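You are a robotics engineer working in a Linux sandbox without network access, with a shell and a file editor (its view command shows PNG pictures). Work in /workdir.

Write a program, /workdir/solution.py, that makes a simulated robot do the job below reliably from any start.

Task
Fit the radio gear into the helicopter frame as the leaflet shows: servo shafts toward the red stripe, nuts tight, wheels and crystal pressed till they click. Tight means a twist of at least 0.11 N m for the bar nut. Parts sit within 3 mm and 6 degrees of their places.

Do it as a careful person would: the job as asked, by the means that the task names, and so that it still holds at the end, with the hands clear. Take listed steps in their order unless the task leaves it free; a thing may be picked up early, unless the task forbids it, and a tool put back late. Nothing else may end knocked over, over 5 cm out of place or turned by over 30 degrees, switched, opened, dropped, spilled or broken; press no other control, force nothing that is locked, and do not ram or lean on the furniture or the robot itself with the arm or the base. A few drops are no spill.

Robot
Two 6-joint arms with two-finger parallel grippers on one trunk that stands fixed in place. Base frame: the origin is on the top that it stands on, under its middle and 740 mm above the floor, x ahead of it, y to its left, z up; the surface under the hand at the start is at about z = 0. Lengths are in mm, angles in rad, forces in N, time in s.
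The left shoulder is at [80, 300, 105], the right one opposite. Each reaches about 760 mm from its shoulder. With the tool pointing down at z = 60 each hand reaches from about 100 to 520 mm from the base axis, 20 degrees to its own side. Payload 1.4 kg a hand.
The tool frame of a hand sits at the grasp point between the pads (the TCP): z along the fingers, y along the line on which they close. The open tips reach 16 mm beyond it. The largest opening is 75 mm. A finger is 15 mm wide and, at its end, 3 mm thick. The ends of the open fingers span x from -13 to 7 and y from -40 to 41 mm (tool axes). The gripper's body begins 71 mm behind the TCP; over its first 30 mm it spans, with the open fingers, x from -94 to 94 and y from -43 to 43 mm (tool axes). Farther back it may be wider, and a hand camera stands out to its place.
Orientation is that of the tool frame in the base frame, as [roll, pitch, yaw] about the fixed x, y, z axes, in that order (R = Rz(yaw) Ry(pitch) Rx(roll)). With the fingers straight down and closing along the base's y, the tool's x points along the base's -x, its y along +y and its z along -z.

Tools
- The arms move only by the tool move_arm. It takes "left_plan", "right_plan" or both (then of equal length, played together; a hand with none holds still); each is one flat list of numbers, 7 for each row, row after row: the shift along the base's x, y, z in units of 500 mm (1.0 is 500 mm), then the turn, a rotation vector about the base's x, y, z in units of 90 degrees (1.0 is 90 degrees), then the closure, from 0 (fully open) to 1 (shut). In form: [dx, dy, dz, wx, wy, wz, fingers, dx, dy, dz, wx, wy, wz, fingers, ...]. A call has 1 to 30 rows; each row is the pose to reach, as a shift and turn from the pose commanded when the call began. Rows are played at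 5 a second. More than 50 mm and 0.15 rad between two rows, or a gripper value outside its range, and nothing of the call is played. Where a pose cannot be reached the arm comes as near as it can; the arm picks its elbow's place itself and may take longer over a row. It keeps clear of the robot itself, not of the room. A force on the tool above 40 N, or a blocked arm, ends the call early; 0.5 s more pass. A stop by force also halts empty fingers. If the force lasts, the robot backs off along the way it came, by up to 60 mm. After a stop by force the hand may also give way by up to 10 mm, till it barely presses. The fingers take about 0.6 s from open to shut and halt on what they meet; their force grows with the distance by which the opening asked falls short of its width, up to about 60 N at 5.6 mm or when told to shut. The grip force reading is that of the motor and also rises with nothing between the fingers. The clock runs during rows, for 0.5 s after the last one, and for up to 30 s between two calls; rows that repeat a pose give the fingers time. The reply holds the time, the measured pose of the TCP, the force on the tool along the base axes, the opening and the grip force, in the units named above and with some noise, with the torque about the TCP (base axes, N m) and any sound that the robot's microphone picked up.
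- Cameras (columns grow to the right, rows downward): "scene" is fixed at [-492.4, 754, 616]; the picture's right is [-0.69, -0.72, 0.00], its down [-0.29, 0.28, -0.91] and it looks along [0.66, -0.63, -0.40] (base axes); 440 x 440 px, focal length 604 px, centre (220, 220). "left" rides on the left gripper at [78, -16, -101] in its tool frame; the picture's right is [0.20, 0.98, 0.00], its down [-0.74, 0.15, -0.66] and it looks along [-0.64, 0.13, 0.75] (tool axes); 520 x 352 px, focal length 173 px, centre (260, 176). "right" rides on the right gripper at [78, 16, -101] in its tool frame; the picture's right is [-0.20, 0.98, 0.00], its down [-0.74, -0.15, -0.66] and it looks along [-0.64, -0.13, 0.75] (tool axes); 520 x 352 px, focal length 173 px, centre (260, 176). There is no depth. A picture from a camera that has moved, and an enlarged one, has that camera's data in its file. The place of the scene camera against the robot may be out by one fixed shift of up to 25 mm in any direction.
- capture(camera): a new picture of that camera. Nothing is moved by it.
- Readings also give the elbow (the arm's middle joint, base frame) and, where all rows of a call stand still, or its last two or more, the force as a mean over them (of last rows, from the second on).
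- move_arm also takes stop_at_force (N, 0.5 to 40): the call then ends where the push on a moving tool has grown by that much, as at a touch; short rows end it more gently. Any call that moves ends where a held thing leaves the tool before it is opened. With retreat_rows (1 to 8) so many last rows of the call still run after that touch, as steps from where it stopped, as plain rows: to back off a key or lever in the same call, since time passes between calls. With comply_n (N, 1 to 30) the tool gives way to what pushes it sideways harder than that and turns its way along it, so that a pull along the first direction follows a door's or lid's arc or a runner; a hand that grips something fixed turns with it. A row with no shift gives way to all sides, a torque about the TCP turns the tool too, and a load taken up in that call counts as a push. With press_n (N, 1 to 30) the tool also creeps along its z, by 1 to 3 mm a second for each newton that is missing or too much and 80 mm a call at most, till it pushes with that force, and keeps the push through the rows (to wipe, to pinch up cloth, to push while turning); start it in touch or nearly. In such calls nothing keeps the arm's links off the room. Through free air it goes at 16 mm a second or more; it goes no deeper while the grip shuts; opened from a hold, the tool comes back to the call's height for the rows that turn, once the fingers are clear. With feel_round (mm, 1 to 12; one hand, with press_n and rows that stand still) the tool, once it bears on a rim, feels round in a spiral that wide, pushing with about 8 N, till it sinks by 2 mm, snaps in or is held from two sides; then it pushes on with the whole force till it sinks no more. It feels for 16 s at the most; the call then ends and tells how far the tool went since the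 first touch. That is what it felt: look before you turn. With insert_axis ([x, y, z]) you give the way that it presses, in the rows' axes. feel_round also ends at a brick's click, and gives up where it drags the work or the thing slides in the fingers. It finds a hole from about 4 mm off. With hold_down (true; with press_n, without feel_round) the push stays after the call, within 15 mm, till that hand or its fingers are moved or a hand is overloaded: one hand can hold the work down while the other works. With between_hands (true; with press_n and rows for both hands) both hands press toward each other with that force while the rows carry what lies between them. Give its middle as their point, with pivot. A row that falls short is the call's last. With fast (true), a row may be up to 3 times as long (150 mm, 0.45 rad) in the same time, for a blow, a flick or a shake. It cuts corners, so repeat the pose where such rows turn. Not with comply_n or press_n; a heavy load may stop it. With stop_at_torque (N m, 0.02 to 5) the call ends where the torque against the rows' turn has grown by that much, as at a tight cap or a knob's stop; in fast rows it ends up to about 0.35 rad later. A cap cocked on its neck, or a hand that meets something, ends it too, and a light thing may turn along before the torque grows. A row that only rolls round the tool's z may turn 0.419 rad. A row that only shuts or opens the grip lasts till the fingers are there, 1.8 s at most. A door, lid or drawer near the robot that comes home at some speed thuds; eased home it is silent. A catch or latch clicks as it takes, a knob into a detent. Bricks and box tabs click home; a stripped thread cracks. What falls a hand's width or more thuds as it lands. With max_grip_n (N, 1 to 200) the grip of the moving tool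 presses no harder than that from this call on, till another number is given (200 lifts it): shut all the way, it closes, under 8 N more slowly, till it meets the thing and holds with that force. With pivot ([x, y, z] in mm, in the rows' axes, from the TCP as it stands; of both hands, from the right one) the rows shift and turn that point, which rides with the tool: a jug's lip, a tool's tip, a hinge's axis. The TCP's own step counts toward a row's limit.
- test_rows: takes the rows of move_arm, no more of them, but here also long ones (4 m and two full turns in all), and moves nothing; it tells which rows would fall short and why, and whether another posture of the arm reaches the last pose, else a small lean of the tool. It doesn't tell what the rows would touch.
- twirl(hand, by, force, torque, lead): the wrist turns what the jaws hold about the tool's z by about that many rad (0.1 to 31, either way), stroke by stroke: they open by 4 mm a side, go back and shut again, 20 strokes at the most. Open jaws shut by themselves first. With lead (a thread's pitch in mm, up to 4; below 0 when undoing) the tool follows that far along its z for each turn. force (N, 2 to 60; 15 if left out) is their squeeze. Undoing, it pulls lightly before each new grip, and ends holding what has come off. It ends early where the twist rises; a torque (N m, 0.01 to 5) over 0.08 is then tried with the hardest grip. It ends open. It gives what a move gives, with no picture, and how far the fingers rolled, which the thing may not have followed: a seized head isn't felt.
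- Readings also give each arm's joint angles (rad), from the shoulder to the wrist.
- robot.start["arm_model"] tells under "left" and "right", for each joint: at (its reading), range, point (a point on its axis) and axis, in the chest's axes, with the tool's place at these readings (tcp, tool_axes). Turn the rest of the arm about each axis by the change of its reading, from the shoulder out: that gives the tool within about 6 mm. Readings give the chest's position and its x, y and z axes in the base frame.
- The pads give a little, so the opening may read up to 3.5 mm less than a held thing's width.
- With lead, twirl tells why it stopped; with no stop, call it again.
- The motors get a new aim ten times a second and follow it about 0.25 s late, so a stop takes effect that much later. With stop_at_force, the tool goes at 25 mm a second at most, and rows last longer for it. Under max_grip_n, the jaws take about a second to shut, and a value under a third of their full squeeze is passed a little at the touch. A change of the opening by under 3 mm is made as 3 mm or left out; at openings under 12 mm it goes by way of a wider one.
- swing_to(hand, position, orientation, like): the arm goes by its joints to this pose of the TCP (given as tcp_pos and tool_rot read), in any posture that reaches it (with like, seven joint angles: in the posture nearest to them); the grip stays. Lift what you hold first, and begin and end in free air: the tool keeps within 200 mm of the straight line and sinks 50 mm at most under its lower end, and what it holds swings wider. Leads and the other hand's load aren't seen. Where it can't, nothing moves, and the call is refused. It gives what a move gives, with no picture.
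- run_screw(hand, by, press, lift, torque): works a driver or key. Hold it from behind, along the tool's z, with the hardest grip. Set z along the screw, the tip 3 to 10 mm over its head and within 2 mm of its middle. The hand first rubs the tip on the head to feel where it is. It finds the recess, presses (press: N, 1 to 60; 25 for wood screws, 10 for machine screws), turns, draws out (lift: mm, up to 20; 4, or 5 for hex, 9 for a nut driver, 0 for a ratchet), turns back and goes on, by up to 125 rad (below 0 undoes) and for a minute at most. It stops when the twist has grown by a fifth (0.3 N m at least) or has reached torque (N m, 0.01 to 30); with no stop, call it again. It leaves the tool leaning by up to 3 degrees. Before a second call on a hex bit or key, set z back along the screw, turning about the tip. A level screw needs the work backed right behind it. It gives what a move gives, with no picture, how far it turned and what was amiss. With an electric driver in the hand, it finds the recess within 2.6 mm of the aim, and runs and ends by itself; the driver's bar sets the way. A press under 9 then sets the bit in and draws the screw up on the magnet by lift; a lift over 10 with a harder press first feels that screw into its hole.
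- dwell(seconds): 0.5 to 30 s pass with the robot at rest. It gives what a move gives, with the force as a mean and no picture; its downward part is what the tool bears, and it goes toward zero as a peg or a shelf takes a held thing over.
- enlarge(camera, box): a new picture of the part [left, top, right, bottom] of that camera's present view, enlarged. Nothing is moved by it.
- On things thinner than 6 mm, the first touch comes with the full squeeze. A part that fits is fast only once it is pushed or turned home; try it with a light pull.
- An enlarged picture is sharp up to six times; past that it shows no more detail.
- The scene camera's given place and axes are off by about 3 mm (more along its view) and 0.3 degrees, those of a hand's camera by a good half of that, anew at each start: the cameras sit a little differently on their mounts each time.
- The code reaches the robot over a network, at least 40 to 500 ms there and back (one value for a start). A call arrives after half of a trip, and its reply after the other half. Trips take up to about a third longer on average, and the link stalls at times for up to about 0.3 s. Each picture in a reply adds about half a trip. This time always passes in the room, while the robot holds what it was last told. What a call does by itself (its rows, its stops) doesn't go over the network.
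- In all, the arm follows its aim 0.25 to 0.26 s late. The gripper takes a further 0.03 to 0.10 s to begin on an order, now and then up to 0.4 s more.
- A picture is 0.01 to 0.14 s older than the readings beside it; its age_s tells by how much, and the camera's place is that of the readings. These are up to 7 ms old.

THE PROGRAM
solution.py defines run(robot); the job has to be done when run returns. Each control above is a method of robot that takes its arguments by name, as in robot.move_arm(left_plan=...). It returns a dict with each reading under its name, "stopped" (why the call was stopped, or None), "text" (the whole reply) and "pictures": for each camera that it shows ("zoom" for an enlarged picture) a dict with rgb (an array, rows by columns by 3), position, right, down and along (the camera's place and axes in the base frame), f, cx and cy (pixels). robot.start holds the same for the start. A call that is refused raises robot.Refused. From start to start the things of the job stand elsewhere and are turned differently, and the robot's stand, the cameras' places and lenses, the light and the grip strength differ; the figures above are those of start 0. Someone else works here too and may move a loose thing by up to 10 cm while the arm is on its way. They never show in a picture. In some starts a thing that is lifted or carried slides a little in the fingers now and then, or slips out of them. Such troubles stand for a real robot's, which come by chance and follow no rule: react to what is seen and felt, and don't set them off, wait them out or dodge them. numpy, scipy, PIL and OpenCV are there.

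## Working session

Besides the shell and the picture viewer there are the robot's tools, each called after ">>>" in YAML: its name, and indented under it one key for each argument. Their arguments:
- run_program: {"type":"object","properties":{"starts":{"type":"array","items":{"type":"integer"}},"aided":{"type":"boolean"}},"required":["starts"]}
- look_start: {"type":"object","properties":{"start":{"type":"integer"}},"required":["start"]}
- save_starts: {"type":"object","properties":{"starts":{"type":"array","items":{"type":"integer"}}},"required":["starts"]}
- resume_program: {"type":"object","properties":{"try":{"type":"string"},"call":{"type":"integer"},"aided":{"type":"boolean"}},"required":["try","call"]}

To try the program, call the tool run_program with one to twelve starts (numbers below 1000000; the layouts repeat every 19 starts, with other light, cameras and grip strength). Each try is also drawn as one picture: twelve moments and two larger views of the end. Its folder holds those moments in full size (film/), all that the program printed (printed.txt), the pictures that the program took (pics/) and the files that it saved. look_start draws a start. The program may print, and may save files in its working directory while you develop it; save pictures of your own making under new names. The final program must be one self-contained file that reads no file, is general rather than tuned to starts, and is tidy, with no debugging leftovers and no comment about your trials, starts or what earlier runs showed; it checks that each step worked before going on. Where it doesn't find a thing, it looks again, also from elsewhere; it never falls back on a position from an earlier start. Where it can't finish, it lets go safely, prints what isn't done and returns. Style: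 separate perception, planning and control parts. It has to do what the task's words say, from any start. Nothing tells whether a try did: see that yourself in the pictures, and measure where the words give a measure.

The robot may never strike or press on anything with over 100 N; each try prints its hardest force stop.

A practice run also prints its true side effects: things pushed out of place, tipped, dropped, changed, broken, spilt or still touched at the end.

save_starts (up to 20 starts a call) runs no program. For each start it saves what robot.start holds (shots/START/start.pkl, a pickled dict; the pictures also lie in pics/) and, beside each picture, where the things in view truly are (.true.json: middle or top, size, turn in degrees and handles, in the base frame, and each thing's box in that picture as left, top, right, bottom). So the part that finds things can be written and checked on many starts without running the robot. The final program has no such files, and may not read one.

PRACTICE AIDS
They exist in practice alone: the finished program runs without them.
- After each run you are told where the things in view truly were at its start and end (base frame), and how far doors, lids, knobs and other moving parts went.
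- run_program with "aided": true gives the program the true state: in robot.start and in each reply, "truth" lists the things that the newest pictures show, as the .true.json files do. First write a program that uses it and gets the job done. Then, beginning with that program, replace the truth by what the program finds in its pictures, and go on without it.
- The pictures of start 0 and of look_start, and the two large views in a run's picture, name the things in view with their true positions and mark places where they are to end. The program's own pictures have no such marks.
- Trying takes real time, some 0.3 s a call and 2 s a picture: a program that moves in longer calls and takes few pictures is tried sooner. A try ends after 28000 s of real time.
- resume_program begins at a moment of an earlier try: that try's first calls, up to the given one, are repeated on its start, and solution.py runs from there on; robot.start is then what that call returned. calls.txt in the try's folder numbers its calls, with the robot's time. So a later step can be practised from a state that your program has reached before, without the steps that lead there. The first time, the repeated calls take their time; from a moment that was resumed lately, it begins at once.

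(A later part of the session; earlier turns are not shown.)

```bash
cd /workdir && ls -la . src dev && cat src/a_head.py src/b_models.py
```

```text
.:
total 52
drwxr-xr-x  8 agent agent 4096 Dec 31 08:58 .
drwxr-xr-x 22 root  root  4096 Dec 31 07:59 ..
drwxr-xr-x  2 agent agent 4096 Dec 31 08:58 dev
-rw-r--r--  1 agent agent  699 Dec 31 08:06 lay.py
-rw-r--r--  1 agent agent  550 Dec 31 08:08 mont.py
drwxr-xr-x  2 agent agent 4096 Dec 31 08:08 pics
drwxr-xr-x 24 agent agent 4096 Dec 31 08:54 runs
drwxr-xr-x 21 agent agent 4096 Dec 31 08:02 shots
-rw-r--r--  1 agent agent 7021 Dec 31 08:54 solution.py
drwxr-xr-x  2 agent agent 4096 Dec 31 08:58 src
drwxr-xr-x  3 agent agent 4096 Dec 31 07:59 start0

dev:
total 51596
drwxr-xr-x 2 agent agent     4096 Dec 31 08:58 .
drwxr-xr-x 8 agent agent     4096 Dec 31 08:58 ..
-rw-r--r-- 1 agent agent     2956 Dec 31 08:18 ba0.py
-rw-r--r-- 1 agent agent     2183 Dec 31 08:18 ba1.py
-rw-r--r-- 1 agent agent     2096 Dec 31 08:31 ba2.py
-rw-r--r-- 1 agent agent 52766790 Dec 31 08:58 close.pkl
-rw-r--r-- 1 agent agent     2530 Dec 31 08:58 dims.py
-rw-r--r-- 1 agent agent     1866 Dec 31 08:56 ds.py
-rw-r--r-- 1 agent agent      893 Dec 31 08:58 eng.py
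-rw-r--r-- 1 agent agent     1221 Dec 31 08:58 g1.py
-rw-r--r-- 1 agent agent     1214 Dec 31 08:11 k0.py
-rw-r--r-- 1 agent agent      675 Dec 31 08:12 k1.py
-rw-r--r-- 1 agent agent     1507 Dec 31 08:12 kin.py
-rw-r--r-- 1 agent agent     1259 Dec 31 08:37 look0.py
-rw-r--r-- 1 agent agent      976 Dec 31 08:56 t.py
-rw-r--r-- 1 agent agent      779 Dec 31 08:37 tab.py
-rw-r--r-- 1 agent agent     2592 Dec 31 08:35 x0.py

src:
total 40
drwxr-xr-x 2 agent agent  4096 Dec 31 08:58 .
drwxr-xr-x 8 agent agent  4096 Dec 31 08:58 ..
-rw-r--r-- 1 agent agent  3078 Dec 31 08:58 a_head.py
-rw-r--r-- 1 agent agent  9922 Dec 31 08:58 b_models.py
-rw-r--r-- 1 agent agent 12319 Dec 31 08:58 d_fit.py
"""Fit the radio gear into the helicopter frame.

The file has five parts: models (the arm, the hand and the things), perception (finding
them in pictures), planning (grasps and paths), control (driving the soft joints) and the
job itself.  Lengths are in mm and angles in rad; a pose is a 4 x 4 matrix.
"""
import itertools
import os
from dataclasses import dataclass, field
from functools import cached_property, lru_cache

os.environ.setdefault("OPENBLAS_NUM_THREADS", "1")

import cv2
import numpy as np
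from scipy.optimize import least_squares, lsq_linear
from scipy.spatial import ConvexHull
from scipy.spatial.transform import Rotation

cv2.setNumThreads(1)

# ======================================================================================
# Geometry
# ======================================================================================

DEG = np.pi / 180
X, Y, Z = np.eye(3)
HANDS = ("right", "left")


def norm(v, **options):
    return np.linalg.norm(v, axis=-1, **options)


def unit(v):
    return v / np.maximum(norm(v, keepdims=True), 1e-9)


def turn(vector):
    """Rotation matrices of rotation vectors."""
    vector = np.asarray(vector, float)
    return Rotation.from_rotvec(vector.reshape(-1, 3)).as_matrix().reshape(vector.shape + (3,))


def turn_of(matrix):
    """Rotation vectors of rotation matrices or poses."""
    matrix = matrix[..., :3, :3]
    return Rotation.from_matrix(matrix.reshape(-1, 3, 3)).as_rotvec().reshape(matrix.shape[:-1])


def pose(position=(0, 0, 0), rotation=np.eye(3)):
    position, rotation = np.asarray(position, float), np.asarray(rotation, float)
    out = np.zeros(np.broadcast_shapes(position.shape[:-1], rotation.shape[:-2]) + (4, 4))
    out[..., :3, :3], out[..., :3, 3], out[..., 3, 3] = rotation, position, 1
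    return out


def inverse(frame):
    back = np.swapaxes(frame[..., :3, :3], -1, -2)
    return pose(-(back @ frame[..., :3, 3:])[..., 0], back)


def carry(frame, points):
    """Points given in a frame (or in each of many), as seen from outside it."""
    points = np.asarray(points)
    if points.ndim == 1:
        return frame[..., :3, :3] @ points + frame[..., :3, 3]
    return points @ np.swapaxes(frame[..., :3, :3], -1, -2) + frame[..., None, :3, 3]


def shifted(frame, by):
    return pose(frame[..., :3, 3] + by, frame[..., :3, :3])


def nudged(frame, step):
    """A pose moved by step[:3] and turned about its own origin by step[3:]."""
    return pose(frame[..., :3, 3] + step[..., :3], turn(step[..., 3:]) @ frame[..., :3, :3])


def step_between(start, end):
    """The step that nudges start onto end."""
    return np.concatenate([end[..., :3, 3] - start[..., :3, 3], turn_of(end @ inverse(start))], -1)


def angle_between(a, b):
    return np.arccos(np.clip((unit(a) * unit(b)).sum(-1), -1, 1))


def swing(a, b):
    """The smallest rotation that takes direction a to direction b."""
    return turn(unit(np.cross(a, b)) * angle_between(a, b)[..., None])


def other(hand):
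    return HANDS[hand == "right"]


def side(hand):
    return 1 if hand == "left" else -1


# ======================================================================================
# Models: the arm
# ======================================================================================

LINKS = np.array([[0, 0, 0], [20, 0, 0], [0, 0, 264], [-60, 0, 245], [0, 0, 74], [0, 0, 0.]])
JOINT_AXES = np.array([Z, Y, Y, Y, X, Z])
WRIST_TO_TOOL = np.array([44, 0, 166.3])
JOINT_LOW = np.array([-2.58, -1.535, 0.035, -1.535, -1.535, -2.059])
JOINT_HIGH = np.array([2.58, 2.059, 3.054, 1.535, 1.535, 2.059])
FULL_OPENING = 75.0
TIP = np.array([1.0, 0, 16])


def shoulder(hand):
    return np.array([60.0, 300 * side(hand), 105])


def chain(hand, joints):
    """The tool's pose and each joint's point and axis, for one or many postures."""
    joints = np.asarray(joints, float)
    place, axes = shoulder(hand), np.broadcast_to(np.eye(3), joints.shape[:-1] + (3, 3))
    turns = turn(joints[..., None] * JOINT_AXES)
    points, directions = [], []
    for j in range(6):
        place = place + axes @ LINKS[j]
        axes = axes @ turns[..., j, :, :]
        points.append(place)
        directions.append(axes @ JOINT_AXES[j])
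    return pose(place + axes @ WRIST_TO_TOOL, axes), np.stack(points, -2), np.stack(directions, -2)


def tool_pose(hand, joints):
    return chain(hand, joints)[0]


def jacobian(hand, joints, point):
    """Shift of a point that rides with the tool, and the tool's turn, for each joint."""
    _, points, axes = chain(hand, joints)
    return np.vstack([np.cross(axes, point - points).T, axes.T])


def joints_for(hand, tool):
    """Joint angles for one or many tool poses; NaN beyond the arm's length."""
    wrist = carry(tool, -WRIST_TO_TOOL) - shoulder(hand)
    swivel = np.arctan2(wrist[..., 1], wrist[..., 0])
    axes = turn(-swivel[..., None] * Z) @ tool[..., :3, :3]
    pitch = np.arctan2(axes[..., 0, 2], axes[..., 2, 2]) % (2 * np.pi)
    out = norm(wrist[..., :2]) - LINKS[1, 0] - LINKS[4, 2] * np.sin(pitch)
    up = wrist[..., 2] - LINKS[4, 2] * np.cos(pitch)
    upper, fore = norm(LINKS[2]), norm(LINKS[3])
    cosine = (out ** 2 + up ** 2 - upper ** 2 - fore ** 2) / (2 * upper * fore)
    bend = np.arccos(np.where(np.abs(cosine) < 1, cosine, np.nan))
    lift = np.arctan2(out, up) - np.arctan2(fore * np.sin(bend), upper + fore * np.cos(bend))
    elbow = bend - np.arctan2(LINKS[3, 0], LINKS[3, 2])
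    return np.stack([swivel, lift, elbow, pitch - lift - elbow,
                     -np.arcsin(np.clip(axes[..., 1, 2], -1, 1)),
                     np.arctan2(axes[..., 1, 0], axes[..., 1, 1])], -1)


def weight_torque(hand, joints):
    """The torque (N m) that the arm's own weight puts on each joint."""
    tool, points, axes = chain(hand, joints)
    masses = ((points[1:3].mean(0), 1.5, 2), (points[2:4].mean(0), 1.0, 3),
              (points[4], 0.8, 4), (carry(tool, [-34, 0, -86.]), 0.8, 6))
    torque = np.zeros(6)
    for centre, mass, count in masses:
        moments = np.cross(centre - points[:count], -9.8e-3 * mass * Z)
        torque[:count] += (axes[:count] * moments).sum(1)
    return torque


# ======================================================================================
# Models: colours and shapes
# ======================================================================================

# Each material as blobs (mean, spread) in log brightness, log red/green and log green/blue,
# taken relative to the mat.
COLOURS = {
    "mat": [((-0.1, 0, 0), (0.35, 0.025, 0.03))],
    "wood": [((-0.3, 0.32, 0.40), (0.45, 0.05, 0.08))],
    "ply": [((0.1, 0.22, 0.42), (0.35, 0.05, 0.1))],
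    "black": [((-1.3, 0.07, 0.07), (0.45, 0.05, 0.06))],
    "white": [((0.3, 0.08, 0.11), (0.25, 0.03, 0.04)), ((-0.3, 0.12, 0.15), (0.3, 0.05, 0.06))],
    "silver": [((-0.1, 0.06, 0.05), (0.4, 0.04, 0.04))],
    "brass": [((-0.5, 0.25, 0.8), (0.55, 0.08, 0.2))],
    "blue": [((-0.3, -0.6, -0.55), (0.45, 0.25, 0.2))],
    "green": [((-0.7, -0.7, 0.7), (0.5, 0.3, 0.25))],
    "red": [((-0.4, 1.2, 0.1), (0.5, 0.35, 0.1))],
    "orange": [((-0.3, 0.7, 0.95), (0.45, 0.15, 0.3))],
}
MATERIAL = {name: index for index, name in enumerate(COLOURS)}
MAT_TOP = 12.0


@dataclass
class Solid:
    """A convex piece of a shape: its corners, material and the radius of its edges."""
    corners: np.ndarray
    material: str
    rounding: float = 0.0
    radius: float = 0.0
    printed: bool = False
    traced: bool = True

    @cached_property
    def planes(self):
        planes = ConvexHull(self.corners).equations
        return planes[np.unique(planes.round(4) + 0.0, axis=0, return_index=True)[1]]

    def edges(self, spacing):
        """Rows of point, tangent, the normals of the two faces, and rounding radius."""
        rows = []
        if self.radius:
            middle = self.corners.mean(0) * [1, 1, 0]
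            low, high = self.corners[:, 2].min(), self.corners[:, 2].max()
            count = max(8, int(2 * np.pi * self.radius / spacing))
            for a in np.arange(count) * 2 * np.pi / count:
                out = np.array([np.cos(a), np.sin(a), 0])
                for height, cap in ((high, Z), (low, -Z))[:1 if self.printed else 2]:
                    rim = middle + out * self.radius + height * Z
                    rows.append([*rim, *np.cross(Z, out), *cap, *out, self.rounding])
            for height in np.arange(low + spacing / 2, high, spacing):
                for way in (Z, -Z):
                    rows.append([*(middle + height * Z), *way, 0, 0, 0, 0, 0, 0, self.radius])
            return rows
        on = np.abs(self.corners @ self.planes[:, :3].T + self.planes[:, 3]) < 1e-3
        for a, b in itertools.combinations(np.argsort(-self.planes[:, 2]), 2):
            ends = self.corners[on[:, a] & on[:, b]]
            if len(ends) != 2 or self.printed and self.planes[a, 2] < 0.9:
                continue
            length = norm(ends[1] - ends[0]) - 2 * self.rounding
            count, along = round(length / spacing), unit(ends[1] - ends[0])
            for k in range(count):
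                point = ends.mean(0) + along * length * ((k + 0.5) / count - 0.5)
                rows.append([*point, *along, *self.planes[a, :3], *self.planes[b, :3], self.rounding])
        return rows


def block(xs, ys, zs, material, rounding=0.0, **options):
    """A box; a single number for xs or ys is a width about the middle."""
    xs, ys = [(-v / 2, v / 2) if np.isscalar(v) else v for v in (xs, ys)]
    return Solid(np.array(list(itertools.product(xs, ys, zs)), float), material, rounding, **options)


def drum(x, y, diameter, zs, material, rounding=0.0, **options):
    angles = np.arange(16) * np.pi / 8
    corners = [(x + 0.505 * diameter * np.cos(a), y + 0.505 * diameter * np.sin(a), z)
               for a in angles for z in zs]
    return Solid(np.array(corners), material, rounding, diameter / 2, **options)


def label(xs, ys, z, material):
    return block(xs, ys, (z, z + 0.1), material, printed=True)


def dot(x, y, diameter, z, material):
    return drum(x, y, diameter, (z, z + 0.1), material, printed=True)


class Shape:
    """A union of convex solids, with points sampled along its edges and over its skin."""

    def __init__(self, solids, spacing=2.0):
        self.solids, self.spacing = solids, spacing
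        self.planes = np.vstack([s.planes for s in solids])
        self.owner = np.repeat(np.arange(len(solids)), [len(s.planes) for s in solids])
        self.first = np.searchsorted(self.owner, np.arange(len(solids)))
        self.materials = np.array([MATERIAL[s.material] for s in solids])
        self.printed = np.array([s.printed for s in solids])
        self.centres = np.array([s.corners.mean(0) for s in solids])
        self.radii = np.array([norm(s.corners - c).max() for s, c in zip(solids, self.centres)])
        self.corners = np.vstack([s.corners for s in solids if not s.printed])
        self.low, self.high = self.corners.min(0), self.corners.max(0)
        self.middle = (self.low + self.high) / 2
        self.radius = norm(self.corners - self.middle).max()

    @cached_property
    def edges(self):
        return np.array([row + [k] for k, solid in enumerate(self.solids) if solid.traced
                         for row in solid.edges(self.spacing)])

    def distances(self, points):
        """How far each point lies outside each solid (a lower bound; negative inside)."""
        return np.maximum.reduceat(self.planes[:, :3] @ points.T + self.planes[:, 3:], self.first)

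    @cached_property
    def skin(self):
        """Points spread over the outer surface, their normals (scaled by area) and materials."""
        rng = np.random.default_rng(0)
        faces = [(s.corners[corner], plane[:3], k) for k, s in enumerate(self.solids) if not s.printed
                 for hull in [ConvexHull(s.corners)] for corner, plane in zip(hull.simplices, hull.equations)]
        corners, normals, owners = map(np.array, zip(*faces))
        areas = norm(np.cross(corners[:, 1] - corners[:, 0], corners[:, 2] - corners[:, 0])) / 2
        chosen = rng.choice(len(areas), 6000, p=areas / areas.sum())
        points = np.einsum("nk,nkj->nj", rng.dirichlet([1, 1, 1], len(chosen)), corners[chosen])
        covered = self.distances(points + 0.05 * normals[chosen]) < 0
        free = ~covered[~self.printed].any(0)
        top = np.where(covered.any(0), len(covered) - 1 - covered[::-1].argmax(0), owners[chosen])
        points, normals, top = points[free], normals[chosen][free], top[free]
        count = 600 if self.radius > 100 else 220
        keep, gaps = [], np.full(len(points), np.inf)
        for _ in range(count):
            keep.append(gaps.argmax())
            gaps = np.minimum(gaps, norm(points - points[keep[-1]]))
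        return points[keep], normals[keep] * areas.sum() * free.mean() / count, self.materials[top[keep]]


@dataclass(eq=False)
class Body:
    """A shape at a pose."""
    shape: Shape
    pose: np.ndarray
```

```bash
cd /workdir && cat src/d_fit.py dev/eng.py dev/ds.py dev/dims.py dev/g1.py
```

```text
# ======================================================================================
# Perception: pictures and colours
# ======================================================================================

COLOUR_LOW = np.array([-2.8, -1.4, -1.2], np.float32)
COLOUR_STEP = np.array([0.1, 0.02, 0.025], np.float32)
COLOUR_BINS = (38, 160, 120)


@lru_cache
def colour_table():
    """For each material and colour bin, how well (0 to 1) the colour suits the material."""
    axes = [low + step * np.arange(n) for low, step, n in zip(COLOUR_LOW, COLOUR_STEP, COLOUR_BINS)]
    density = np.zeros((len(COLOURS),) + COLOUR_BINS, np.float32)
    for row, blobs in zip(density, COLOURS.values()):
        for mean, spread in blobs:
            a, b, c = [(((axis - m) / s) ** 2).astype(np.float32) for axis, m, s in zip(axes, mean, spread)]
            row += (1 + (a[:, None, None] + b[:, None] + c) / 8) ** -5.5 / np.prod(spread) ** 0.5
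    density = density.reshape(len(COLOURS), -1)
    return (density / (0.7 * density + 0.3 * density.sum(0) + 0.03)).astype(np.float16)


class View:
    """A picture with the place of its camera and the bodies that may hide things in it."""

    def __init__(self, picture, camera, mat_colour):
        self.rgb = np.ascontiguousarray(picture["rgb"], np.uint8)
        self.f = picture["f"]
        self.centre = np.array([picture["cx"], picture["cy"]]) - 0.5
        self.size = np.array(self.rgb.shape[1::-1])
        self.camera = camera
        self.mat_colour = mat_colour
        self.blockers = []

    @property
    def eye(self):
        return self.camera[:3, 3]

    def project(self, points):
        """Pixels and depths of points."""
        local = (points - self.eye) @ self.camera[:3, :3]
        depth = np.maximum(local[..., 2], 1e-3)
        return local[..., :2] / depth[..., None] * self.f + self.centre, depth

    def shows(self, pixels, margin=0):
        return ((pixels >= margin) & (pixels <= self.size - 1 - margin)).all(-1)

    def rays(self, pixels):
        flat = (np.asarray(pixels, float) - self.centre) / self.f
        return flat @ self.camera[:3, :2].T + self.camera[:3, 2]

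    def on_level(self, pixels, height):
        rays = self.rays(pixels)
        return self.eye + rays * (height - self.eye[2]) / np.minimum(rays[..., 2:], -1e-6)

    def sample(self, pixels, blur=0):
        """Colours at an (n, m, 2) array of pixels, from the picture smoothed blur times."""
        image = self.pyramid[blur]
        return cv2.remap(image, (pixels / 2 ** max(blur - 1, 0)).astype(np.float32), None,
                         cv2.INTER_LINEAR, borderMode=cv2.BORDER_REPLICATE).astype(np.float32)

    @cached_property
    def pyramid(self):
        levels = [cv2.GaussianBlur(self.rgb, (0, 0), 0.7), cv2.GaussianBlur(self.rgb, (0, 0), 1.3)]
        for _ in range(2):
            levels.append(cv2.pyrDown(levels[-1]))
        return levels

    def bins(self, features):
        index = np.rint((features - self.mat_colour - COLOUR_LOW) / COLOUR_STEP).astype(np.int32)
        return np.ravel_multi_index(np.moveaxis(index, -1, 0), COLOUR_BINS, mode="clip").astype(np.int32)

    @cached_property
    def binned(self):
        return self.bins(colour_features(self.pyramid[0]))

    def suits(self, *materials):
        """A picture of how well each pixel suits one of the materials."""
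        return np.max([colour_table()[MATERIAL[m]][self.binned].astype(np.float32) for m in materials], 0)


def colour_features(rgb):
    logs = np.log(np.asarray(rgb, np.float32) + 12)
    return logs @ np.array([[0.3, 1, 0], [0.5, -1, 1], [0.2, 0, -1]], np.float32)


def cast(bodies, eye, targets, skip=None):
    """Cast rays from the eye through the targets.

    Gives where each first meets a body (1 at its target), the material there (-1 for none)
    and the body's index.  skip names, for each ray, a solid of the first body to pass through.
    """
    rays = targets - eye
    nearest, material, which = np.zeros(len(rays)), np.full(len(rays), -1), np.full(len(rays), -1)
    if not len(rays):
        return nearest, material, which
    axis = unit(unit(rays).mean(0))
    spread = np.arccos(np.clip((unit(rays) @ axis).min(), -1, 1))
    for index, body in enumerate(bodies):
        shape, axes = body.shape, body.pose[:3, :3]
        origin = (eye - body.pose[:3, 3]) @ axes
        offsets = shape.centres - origin
        away = np.sqrt((offsets ** 2).sum(1))
        off_axis = np.arccos(np.clip(offsets @ (axis @ axes) / away, -1, 1))
        near = (away < shape.radii) | (off_axis < spread + np.arcsin(np.minimum(shape.radii / away, 1)))
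        if not near.any():
            continue
        local = (rays @ axes).T.astype(np.float32)
        for k in np.flatnonzero(near):
            planes = shape.solids[k].planes
            outside = planes[:, :3] @ origin + planes[:, 3] + 1e-7
            if outside.max() < 0:
                continue
            closeness = (planes[:, :3] / -outside[:, None]).astype(np.float32) @ local
            entry = closeness[outside > 0].min(0)
            hit = (entry > closeness[outside < 0].max(0)) & (entry > nearest)
            if index == 0 and skip is not None:
                hit &= skip != k
            nearest[hit], material[hit], which[hit] = entry[hit], shape.materials[k], index
    return 1 / np.maximum(nearest, 1e-6), material, which


# ======================================================================================
# Perception: fitting a shape to pictures
# ======================================================================================

@dataclass
class Outline:
    """The edges of a shape that a view shows, in the shape's own axes."""
    points: np.ndarray
    tangents: np.ndarray
    outward: np.ndarray
    inner: np.ndarray
    outer: np.ndarray


def outline(body, view, others):
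    """Sample the visible edges of a body, with the materials to be expected on either side."""
    shape, edges = body.shape, body.shape.edges
    point, tangent, first, second = (edges[:, k:k + 3] for k in (0, 3, 6, 9))
    radius, owner = edges[:, 12:13], edges[:, 13].astype(int)
    sight = unit(carry(inverse(body.pose), view.eye) - point)
    facing = np.stack([(first * sight).sum(1), (second * sight).sum(1)])
    flank, printed = ~first.any(1), shape.printed[owner]
    across = unit(np.cross(tangent, sight))
    crease = (facing.min(0) > 0.12) & ~printed
    leading = np.where((facing[0] > facing[1])[:, None] | printed[:, None], second, first)
    across *= np.where(flank, 1, np.sign((across * leading).sum(1)))[:, None]
    bulge = np.where(crease[:, None], unit(first + second), across)
    seen = point + radius * (bulge - first - second)
    sharp = np.where(flank[:, None], seen, point)
    keep = np.where(printed, facing[0] > 0.15, flank | (facing.max(0) > 0.12))
    keep &= np.abs((tangent * sight).sum(1)) < 0.95
    keep &= view.shows(view.project(carry(body.pose, seen))[0], 3)
    keep = np.flatnonzero(keep)
    targets = carry(body.pose, sharp[keep] + 0.15 * across[keep])
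    reach, behind, _ = cast([body, *others, *view.blockers], view.eye, targets, owner[keep])
    gap = (reach - 1) * norm(targets - view.eye)
    inner = shape.materials[owner[keep]]
    fold = crease[keep] & (gap > 0.6)
    outer = np.where(fold, inner, behind)
    shown = (gap > -0.6) & (fold | (outer != inner)) & ~(fold & (inner == MATERIAL["black"]))
    keep = keep[shown]
    return Outline(seen[keep], tangent[keep], across[keep], inner[shown], outer[shown])


def measure_edges(edges, frame, view, slack):
    """Search across each edge for the colour step that belongs to it, within slack (mm).

    Gives the offsets in pixels, their weights, the strength (0 to 1) of the step found at
    the edge itself, and each offset's derivative by a shift of the edge.
    """
    points = carry(frame, edges.points)
    pixels, depth = view.project(points)
    along = unit(view.project(points + edges.tangents @ frame[:3, :3].T)[0] - pixels)
    outward = view.project(points + edges.outward @ frame[:3, :3].T)[0] - pixels
    normal = along[:, ::-1] * [1, -1]
    normal *= np.sign((normal * outward).sum(1))[:, None]
    sigma = max(slack * view.f / np.median(depth), 1.2)
    level = int(np.clip(np.round(np.log2(sigma / 2.5)), 0, 3))
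    stride = 2.0 ** level
    half = int(np.ceil(2.2 * sigma / stride)) + 3
    offsets = np.arange(-half, half + 1) * stride
    colours = view.sample(pixels[:, None] + offsets[:, None] * normal[:, None], level)
    features = colour_features(colours)
    change = (colours[:, 3:-1] - colours[:, 1:-3]) / (colours[:, 4:] + colours[:, :-4] + 30)
    change = change @ np.array([[0.6, 2.5, 0], [1, -2.5, 2.5], [0.4, 0, -2.5]], np.float32)
    step = np.sqrt((change ** 2).sum(-1))
    bins, table = view.bins(features), colour_table()
    inner = table[edges.inner[:, None], bins].astype(np.float32)
    outer = np.where(edges.outer[:, None] < 0, 1 - inner, table[edges.outer[:, None], bins])
    agree = np.where((edges.inner == edges.outer)[:, None], inner[:, :-4] * inner[:, 4:] - 0.7,
                     0.65 * (inner[:, :-4] - inner[:, 4:]) + 0.35 * (outer[:, 4:] - outer[:, :-4]))
    strength = step ** 2 / (step ** 2 + 0.1 ** 2) * np.clip(0.45 + 0.75 * agree, 0.03, 1)
    sharp = np.sqrt(((colours[:, 3:-1] - colours[:, 1:-3]) ** 2).sum(-1))
    left, middle, right = sharp[:, :-2], sharp[:, 1:-1], sharp[:, 2:]
    peak = (middle >= left) & (middle > right)
    place = offsets[3:-3] + stride * 0.5 * (right - left) / np.maximum(2 * middle - left - right, 1e-3) * peak
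    strength = strength[:, 1:-1] * peak
    near = np.exp(-0.5 * (place / sigma) ** 2)
    vote = strength ** 2 * near
    total = vote.sum(1) + 1e-9
    found = (vote * place).sum(1) / total
    doubt = (vote * (place - found[:, None]) ** 2).sum(1) / total
    weight = total / (total + 0.06) / (doubt + (0.45 * sigma) ** 2)
    flat = (pixels - view.centre) / view.f
    slope = np.c_[normal, -(normal * flat).sum(1)] @ view.camera[:3, :3].T * (view.f / depth)[:, None]
    return found, weight, (strength * near).max(1), slope


@dataclass
class Fit:
    """A fitted pose, the share of its edges that the pictures confirm, and its certainty."""
    pose: np.ndarray
    support: float
    count: int
    information: np.ndarray


def stiffness(shift, twist, axes=np.eye(3)):
    """The weight of a prior with these spreads along and about the given axes."""
    weights = 1 / np.concatenate([np.broadcast_to(shift, 3), np.broadcast_to(twist, 3)]) ** 2
    both = np.kron(np.eye(2), axes[:3, :3])
    return both @ np.diag(weights) @ both.T


def fit_edges(shape, start, views, others, prior, slack=2.0, anchor=None, pivot=None):
    """Refine a pose until the shape's edges lie on those in the views.

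    The prior holds the pivot (a point of the shape) near where it is in the anchor pose.
    """
    pivot = pose(shape.middle if pivot is None else pivot)
    anchor = (start if anchor is None else anchor) @ pivot
    at, back = start @ pivot, inverse(pivot)
    slacks = [s for s in slack * 0.7 ** np.arange(12) if s > 0.25] + [0.2] * 3
    traced_at = None
    for slack in slacks:
        frame = at @ back
        if traced_at is None or (np.abs(step_between(traced_at, at)) > [1.5] * 3 + [0.06] * 3).any():
            outlines, traced_at = [outline(Body(shape, frame), v, others) for v in views], at
        information, pull, strengths = np.zeros((6, 6)), np.zeros(6), []
        for edges, view in zip(outlines, views):
            if len(edges.points) > 3:
                found, weight, strength, slope = measure_edges(edges, frame, view, slack)
                rows = np.c_[slope, np.cross(carry(frame, edges.points) - at[:3, 3], slope)]
                weight *= min(0.5, 60 / len(weight))
                information += rows.T @ (rows * weight[:, None])
                pull += rows.T @ (found * weight)
                strengths.append(np.minimum(strength / np.where(edges.inner == edges.outer, 0.3, 0.55), 1))
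        if not strengths:
            return Fit(frame, 0.0, 0, information)
        at = nudged(at, np.linalg.solve(information + prior, pull + prior @ step_between(at, anchor)))
    strengths = np.concatenate(strengths)
    return Fit(at @ back, float(strengths.mean()), len(strengths), information)


import glob
for f in sorted(glob.glob('/workdir/src/*.py')): exec(compile(open(f).read(),f,'exec'))
from ds import load,tile,plot
import pickle,time,sys
np.set_printoptions(precision=2,suppress=True,linewidth=180)
def draw(view,bodies,others=(),im=None,col=(0,255,0),k=1):
    im=cv2.resize(view.rgb,None,fx=k,fy=k,interpolation=cv2.INTER_CUBIC) if im is None else im
    for b in bodies:
        e=outline(b,view,[o for o in list(others)+list(bodies) if o is not b]);u=view.project(carry(b.pose,e.points))[0]
        for p,a,c in zip(u,e.inner,e.outer): cv2.circle(im,np.rint(((p+.5)*k-.5)*16).astype(int),14,col if a!=c else (255,0,255),-1,cv2.LINE_AA,4)
    return im
def cam_pose(c): return pose(c['position'],Rotation.from_matrix(np.c_[c['right'],c['down'],c['along']]).as_matrix())
def read_tool(r,h): return pose(r[h+'_tcp_pos'],Rotation.from_euler('xyz',r[h+'_tool_rot']).as_matrix())
import pickle,numpy as np,cv2,glob
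def load(run):
    L=pickle.load(open(f'/workdir/runs/{run}/log.pkl','rb'));V=[];moves=[]
    for e in L:
        if e[0]=='move': moves.append(e)
        elif e[0]=='tag': V.append(dict(tag=e[1],T=e[2],h=moves[-1][1],r=moves[-1][5],pics=[],truth=[],moves=moves));moves=[]
        elif e[0]=='pic':
            V[-1]['pics'].append(list(e[3]['pictures'].values())[0]);V[-1]['truth']+=[t for t in e[3].get('truth',[]) if t not in V[-1]['truth']]
    return V
def tile(ims,cols,out='/workdir/pics/a.png',scale=1):
    h=max(i.shape[0] for i in ims);w=max(i.shape[1] for i in ims)
    W=np.zeros((h*((len(ims)+cols-1)//cols),w*min(cols,len(ims)),3),np.uint8)
    for k,i in enumerate(ims):
        if i.ndim==2: i=i[...,None]
        W[h*(k//cols):h*(k//cols)+i.shape[0],w*(k%cols):w*(k%cols)+i.shape[1]]=i
    if scale!=1: W=cv2.resize(W,None,fx=scale,fy=scale,interpolation=cv2.INTER_AREA)
    cv2.imwrite(out,W[...,::-1])
def plot(series,w=500,h=260,title=''):
    im=np.full((h,w,3),255,np.uint8);S=[np.asarray(s,float) for s in series];S=[np.c_[np.arange(len(s)),s] if s.ndim==1 else s for s in S]
    A=np.vstack(S);lo,hi=A.min(0),A.max(0);hi=hi+1e-9
    f=lambda P:np.c_[35+(P[:,0]-lo[0])/(hi[0]-lo[0])*(w-45),h-15-(P[:,1]-lo[1])/(hi[1]-lo[1])*(h-30)].round().astype(np.int32)
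    st=10**np.floor(np.log10((hi[1]-lo[1])/2))
    if (hi[1]-lo[1])/st>10: st*=2
    for y in np.arange(np.ceil(lo[1]/st),hi[1]/st)*st:
        p=f(np.array([[lo[0],y],[hi[0],y]]));cv2.line(im,p[0],p[1],(220,220,220));cv2.putText(im,'%g'%y,(0,p[0,1]+4),0,.35,(0,0,0))
    for s,c in zip(S,[(255,0,0),(0,140,0),(0,0,255),(200,120,0),(160,0,160),(0,150,150)]*9):
        cv2.polylines(im,[f(s)],False,c,1,cv2.LINE_AA)
        for p in f(s): cv2.circle(im,p,1,c,-1)
    cv2.putText(im,title+' x %.4g..%.4g'%(lo[0],hi[0]),(40,11),0,.4,(0,0,0));return im
P0=dict(sl=40,sw=20,sh=35.5,f0=26.5,f1=29,fl=54,fw=18,sx=10,bd=15,bh=38,shd=6,la=-18,lb=-1.5,lw=16,
 bw=12,bt=7.5,hole=7,nd=17.7,nh=7,wd=23,w0=4,hub=10,wdot=4.5,
 rl0=-20,rl1=-8.5,rlw=28,rs=6.5,rsw=13,rp0=11,rp1=19,gl=15,glw=28,btl=24,btw=23,cw=11,ct=5,c0=12,
 deck=53,dt=4,dx=92,d0=-145,d1=25,slx=41,sly=21,studx=27.5,st0=36.5,st1=43.5,base=22,floor=25,rim=34,rw=4,bx=0,by=122,rx=29,ry=64,gx=-29,gy=64,rail0=30,rail1=34,railh=2.5,wall=46,fx=116,fy0=26,fy1=147,basex=124,basey=300,gap=1)
def build(p):
    class p_: pass
    p_.__dict__
    p=type('P',(),p)
    S={}
    S['servo']=Shape([block(p.sl,p.sw,(0,p.sh),'black',1),block(p.fl,p.fw,(p.f0,p.f1),'black',.4),drum(p.sx,0,p.bd,(p.sh,p.bh),'black'),drum(p.sx,0,p.shd,(p.bh,43),'white',2),label((p.la,p.lb),p.lw,p.sh,'white')])
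    S['clamp bar']=Shape([block(p.bw,152,(0,p.bt),'blue',.5),drum(0,0,16,(0,16),'blue',.5),dot(0,0,p.hole,16,'black')],2.5)
    S['bar nut']=Shape([drum(0,0,p.nd,(0,11),'brass',.5),dot(0,0,p.nh,11,'black')],1.2)
    S['servo wheel']=Shape([drum(0,0,p.wd,(p.w0,9),'white',.3),drum(0,0,p.hub,(0,p.w0),'white'),dot(0,0,p.wdot,9,'silver')],1.2)
    S['red receiver']=Shape([block(46,32,(0,22),'red',1.2),label((p.rl0,p.rl1),p.rlw,22,'white'),label(p.rs,p.rsw,22,'black')]+[label((p.rp0,p.rp1),(y-1.5,y+1.5),22,'black') for y in (np.arange(6)-2.5)*4.6])
    S['silver gyro']=Shape([block(40,40,(0,34),'silver',2),label(p.gl,p.glw,34,'black')])
    S['flight battery']=Shape([block(56,29,(0,29),'green',2),label(p.btl,p.btw,29,'white')])
    S['receiver crystal']=Shape([block(p.ct,p.cw,(0,p.c0),'silver',.8),block(6,12,(p.c0,21),'orange',.6)],1)
    F=[block(p.basex,p.basey,(12,p.base),'black',1),block(p.fx,(p.fy0,p.fy1),(p.base,p.floor),'ply')]
    zs=(p.deck-p.dt,p.deck)
    ys=[p.d0]+[y+s*p.sly/2 for y in (-120,-80,-40,0) for s in (-1,1)]+[p.d1]
    F+=[block(p.slx,ys[k:k+2],zs,'ply') for k in range(0,10,2)]
    for s in (-1,1):
        F+=[block((s*p.slx/2,s*p.dx/2),(p.d0,p.d1),zs,'ply'),block((s*(p.wall-3),s*p.wall),(p.d0,p.d1),(p.base,zs[0]),'black'),block((s*p.rail0,s*p.rail1),(-140,20),(p.deck,p.deck+p.railh),'ply'),drum(s*p.studx,-60,5,(p.deck,78),'silver',.5)]
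    F.append(label((p.st0,p.st1),(-130,10),p.deck,'red'))
    for x,y,a,b in ((p.bx,p.by,56,29),(p.rx,p.ry,46,32),(p.gx,p.gy,40,40)):
        a=(a+p.gap)/2;b=(b+p.gap)/2
        for s in (-1,1): F+=[block((x+s*a,x+s*(a+p.rw)),(y-b-p.rw,y+b+p.rw),(p.floor,p.rim),'black'),block((x-a,x+a),(y+s*b,y+s*(b+p.rw)),(p.floor,p.rim),'black')]
    S['frame']=Shape(F,4)
    return S
from eng import *
exec(open('dims.py').read())
V=load('008_start18')
OFF={'right':np.radians([1.3,.5,-.08,-3.,1.04,-.3]),'left':np.radians([1.47,.1,0,-.3,1.18,-.08])}
M={h:np.mean([inverse(read_tool(v['r'],h))@cam_pose(v['pics'][0]) for v in V if v['h']==h],0) for h in HANDS}
for h in HANDS: print(h,M[h][:3,3],turn_of(M[h]).round(5).tolist());M[h]=pose(M[h][:3,3],turn(turn_of(M[h])))
S=build(P0);mc=colour_features([140,150,160])
ground=Body(Shape([block((-219,79),(-290,290),(0,12),'mat'),block(2000,2000,(-10,0),'wood')]),pose([430,68,0]))
F=Body(S['frame'],pose([430,68,0]));ims=[];out=[]
for v in V:
    h=v['h'];v['views']=[View(c,tool_pose(h,joints_for(h,cam_pose(c)@inverse(M[h]))+OFF[h])@M[h],mc) for c in v['pics']]
    t=time.time();f=fit_edges(F.shape,F.pose,v['views'],[ground],stiffness(3,.01),3)
    print(v['T'],f.count,round(f.support,2),step_between(F.pose,f.pose)*[1,1,1,57,57,57],round(time.time()-t,2)) if v['T'][0]==430 else 0
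    if v['T'][0]==430: ims.append(draw(v['views'][2],[Body(F.shape,f.pose)],[ground],k=1.5))
pickle.dump([dict(T=v['T'],h=v['h'],pics=v['pics'],cams=[w.camera for w in v['views']],truth=v['truth']) for v in V],open('close.pkl','wb'))
tile([ims[k] for k in (0,3,6,7)],2)
```

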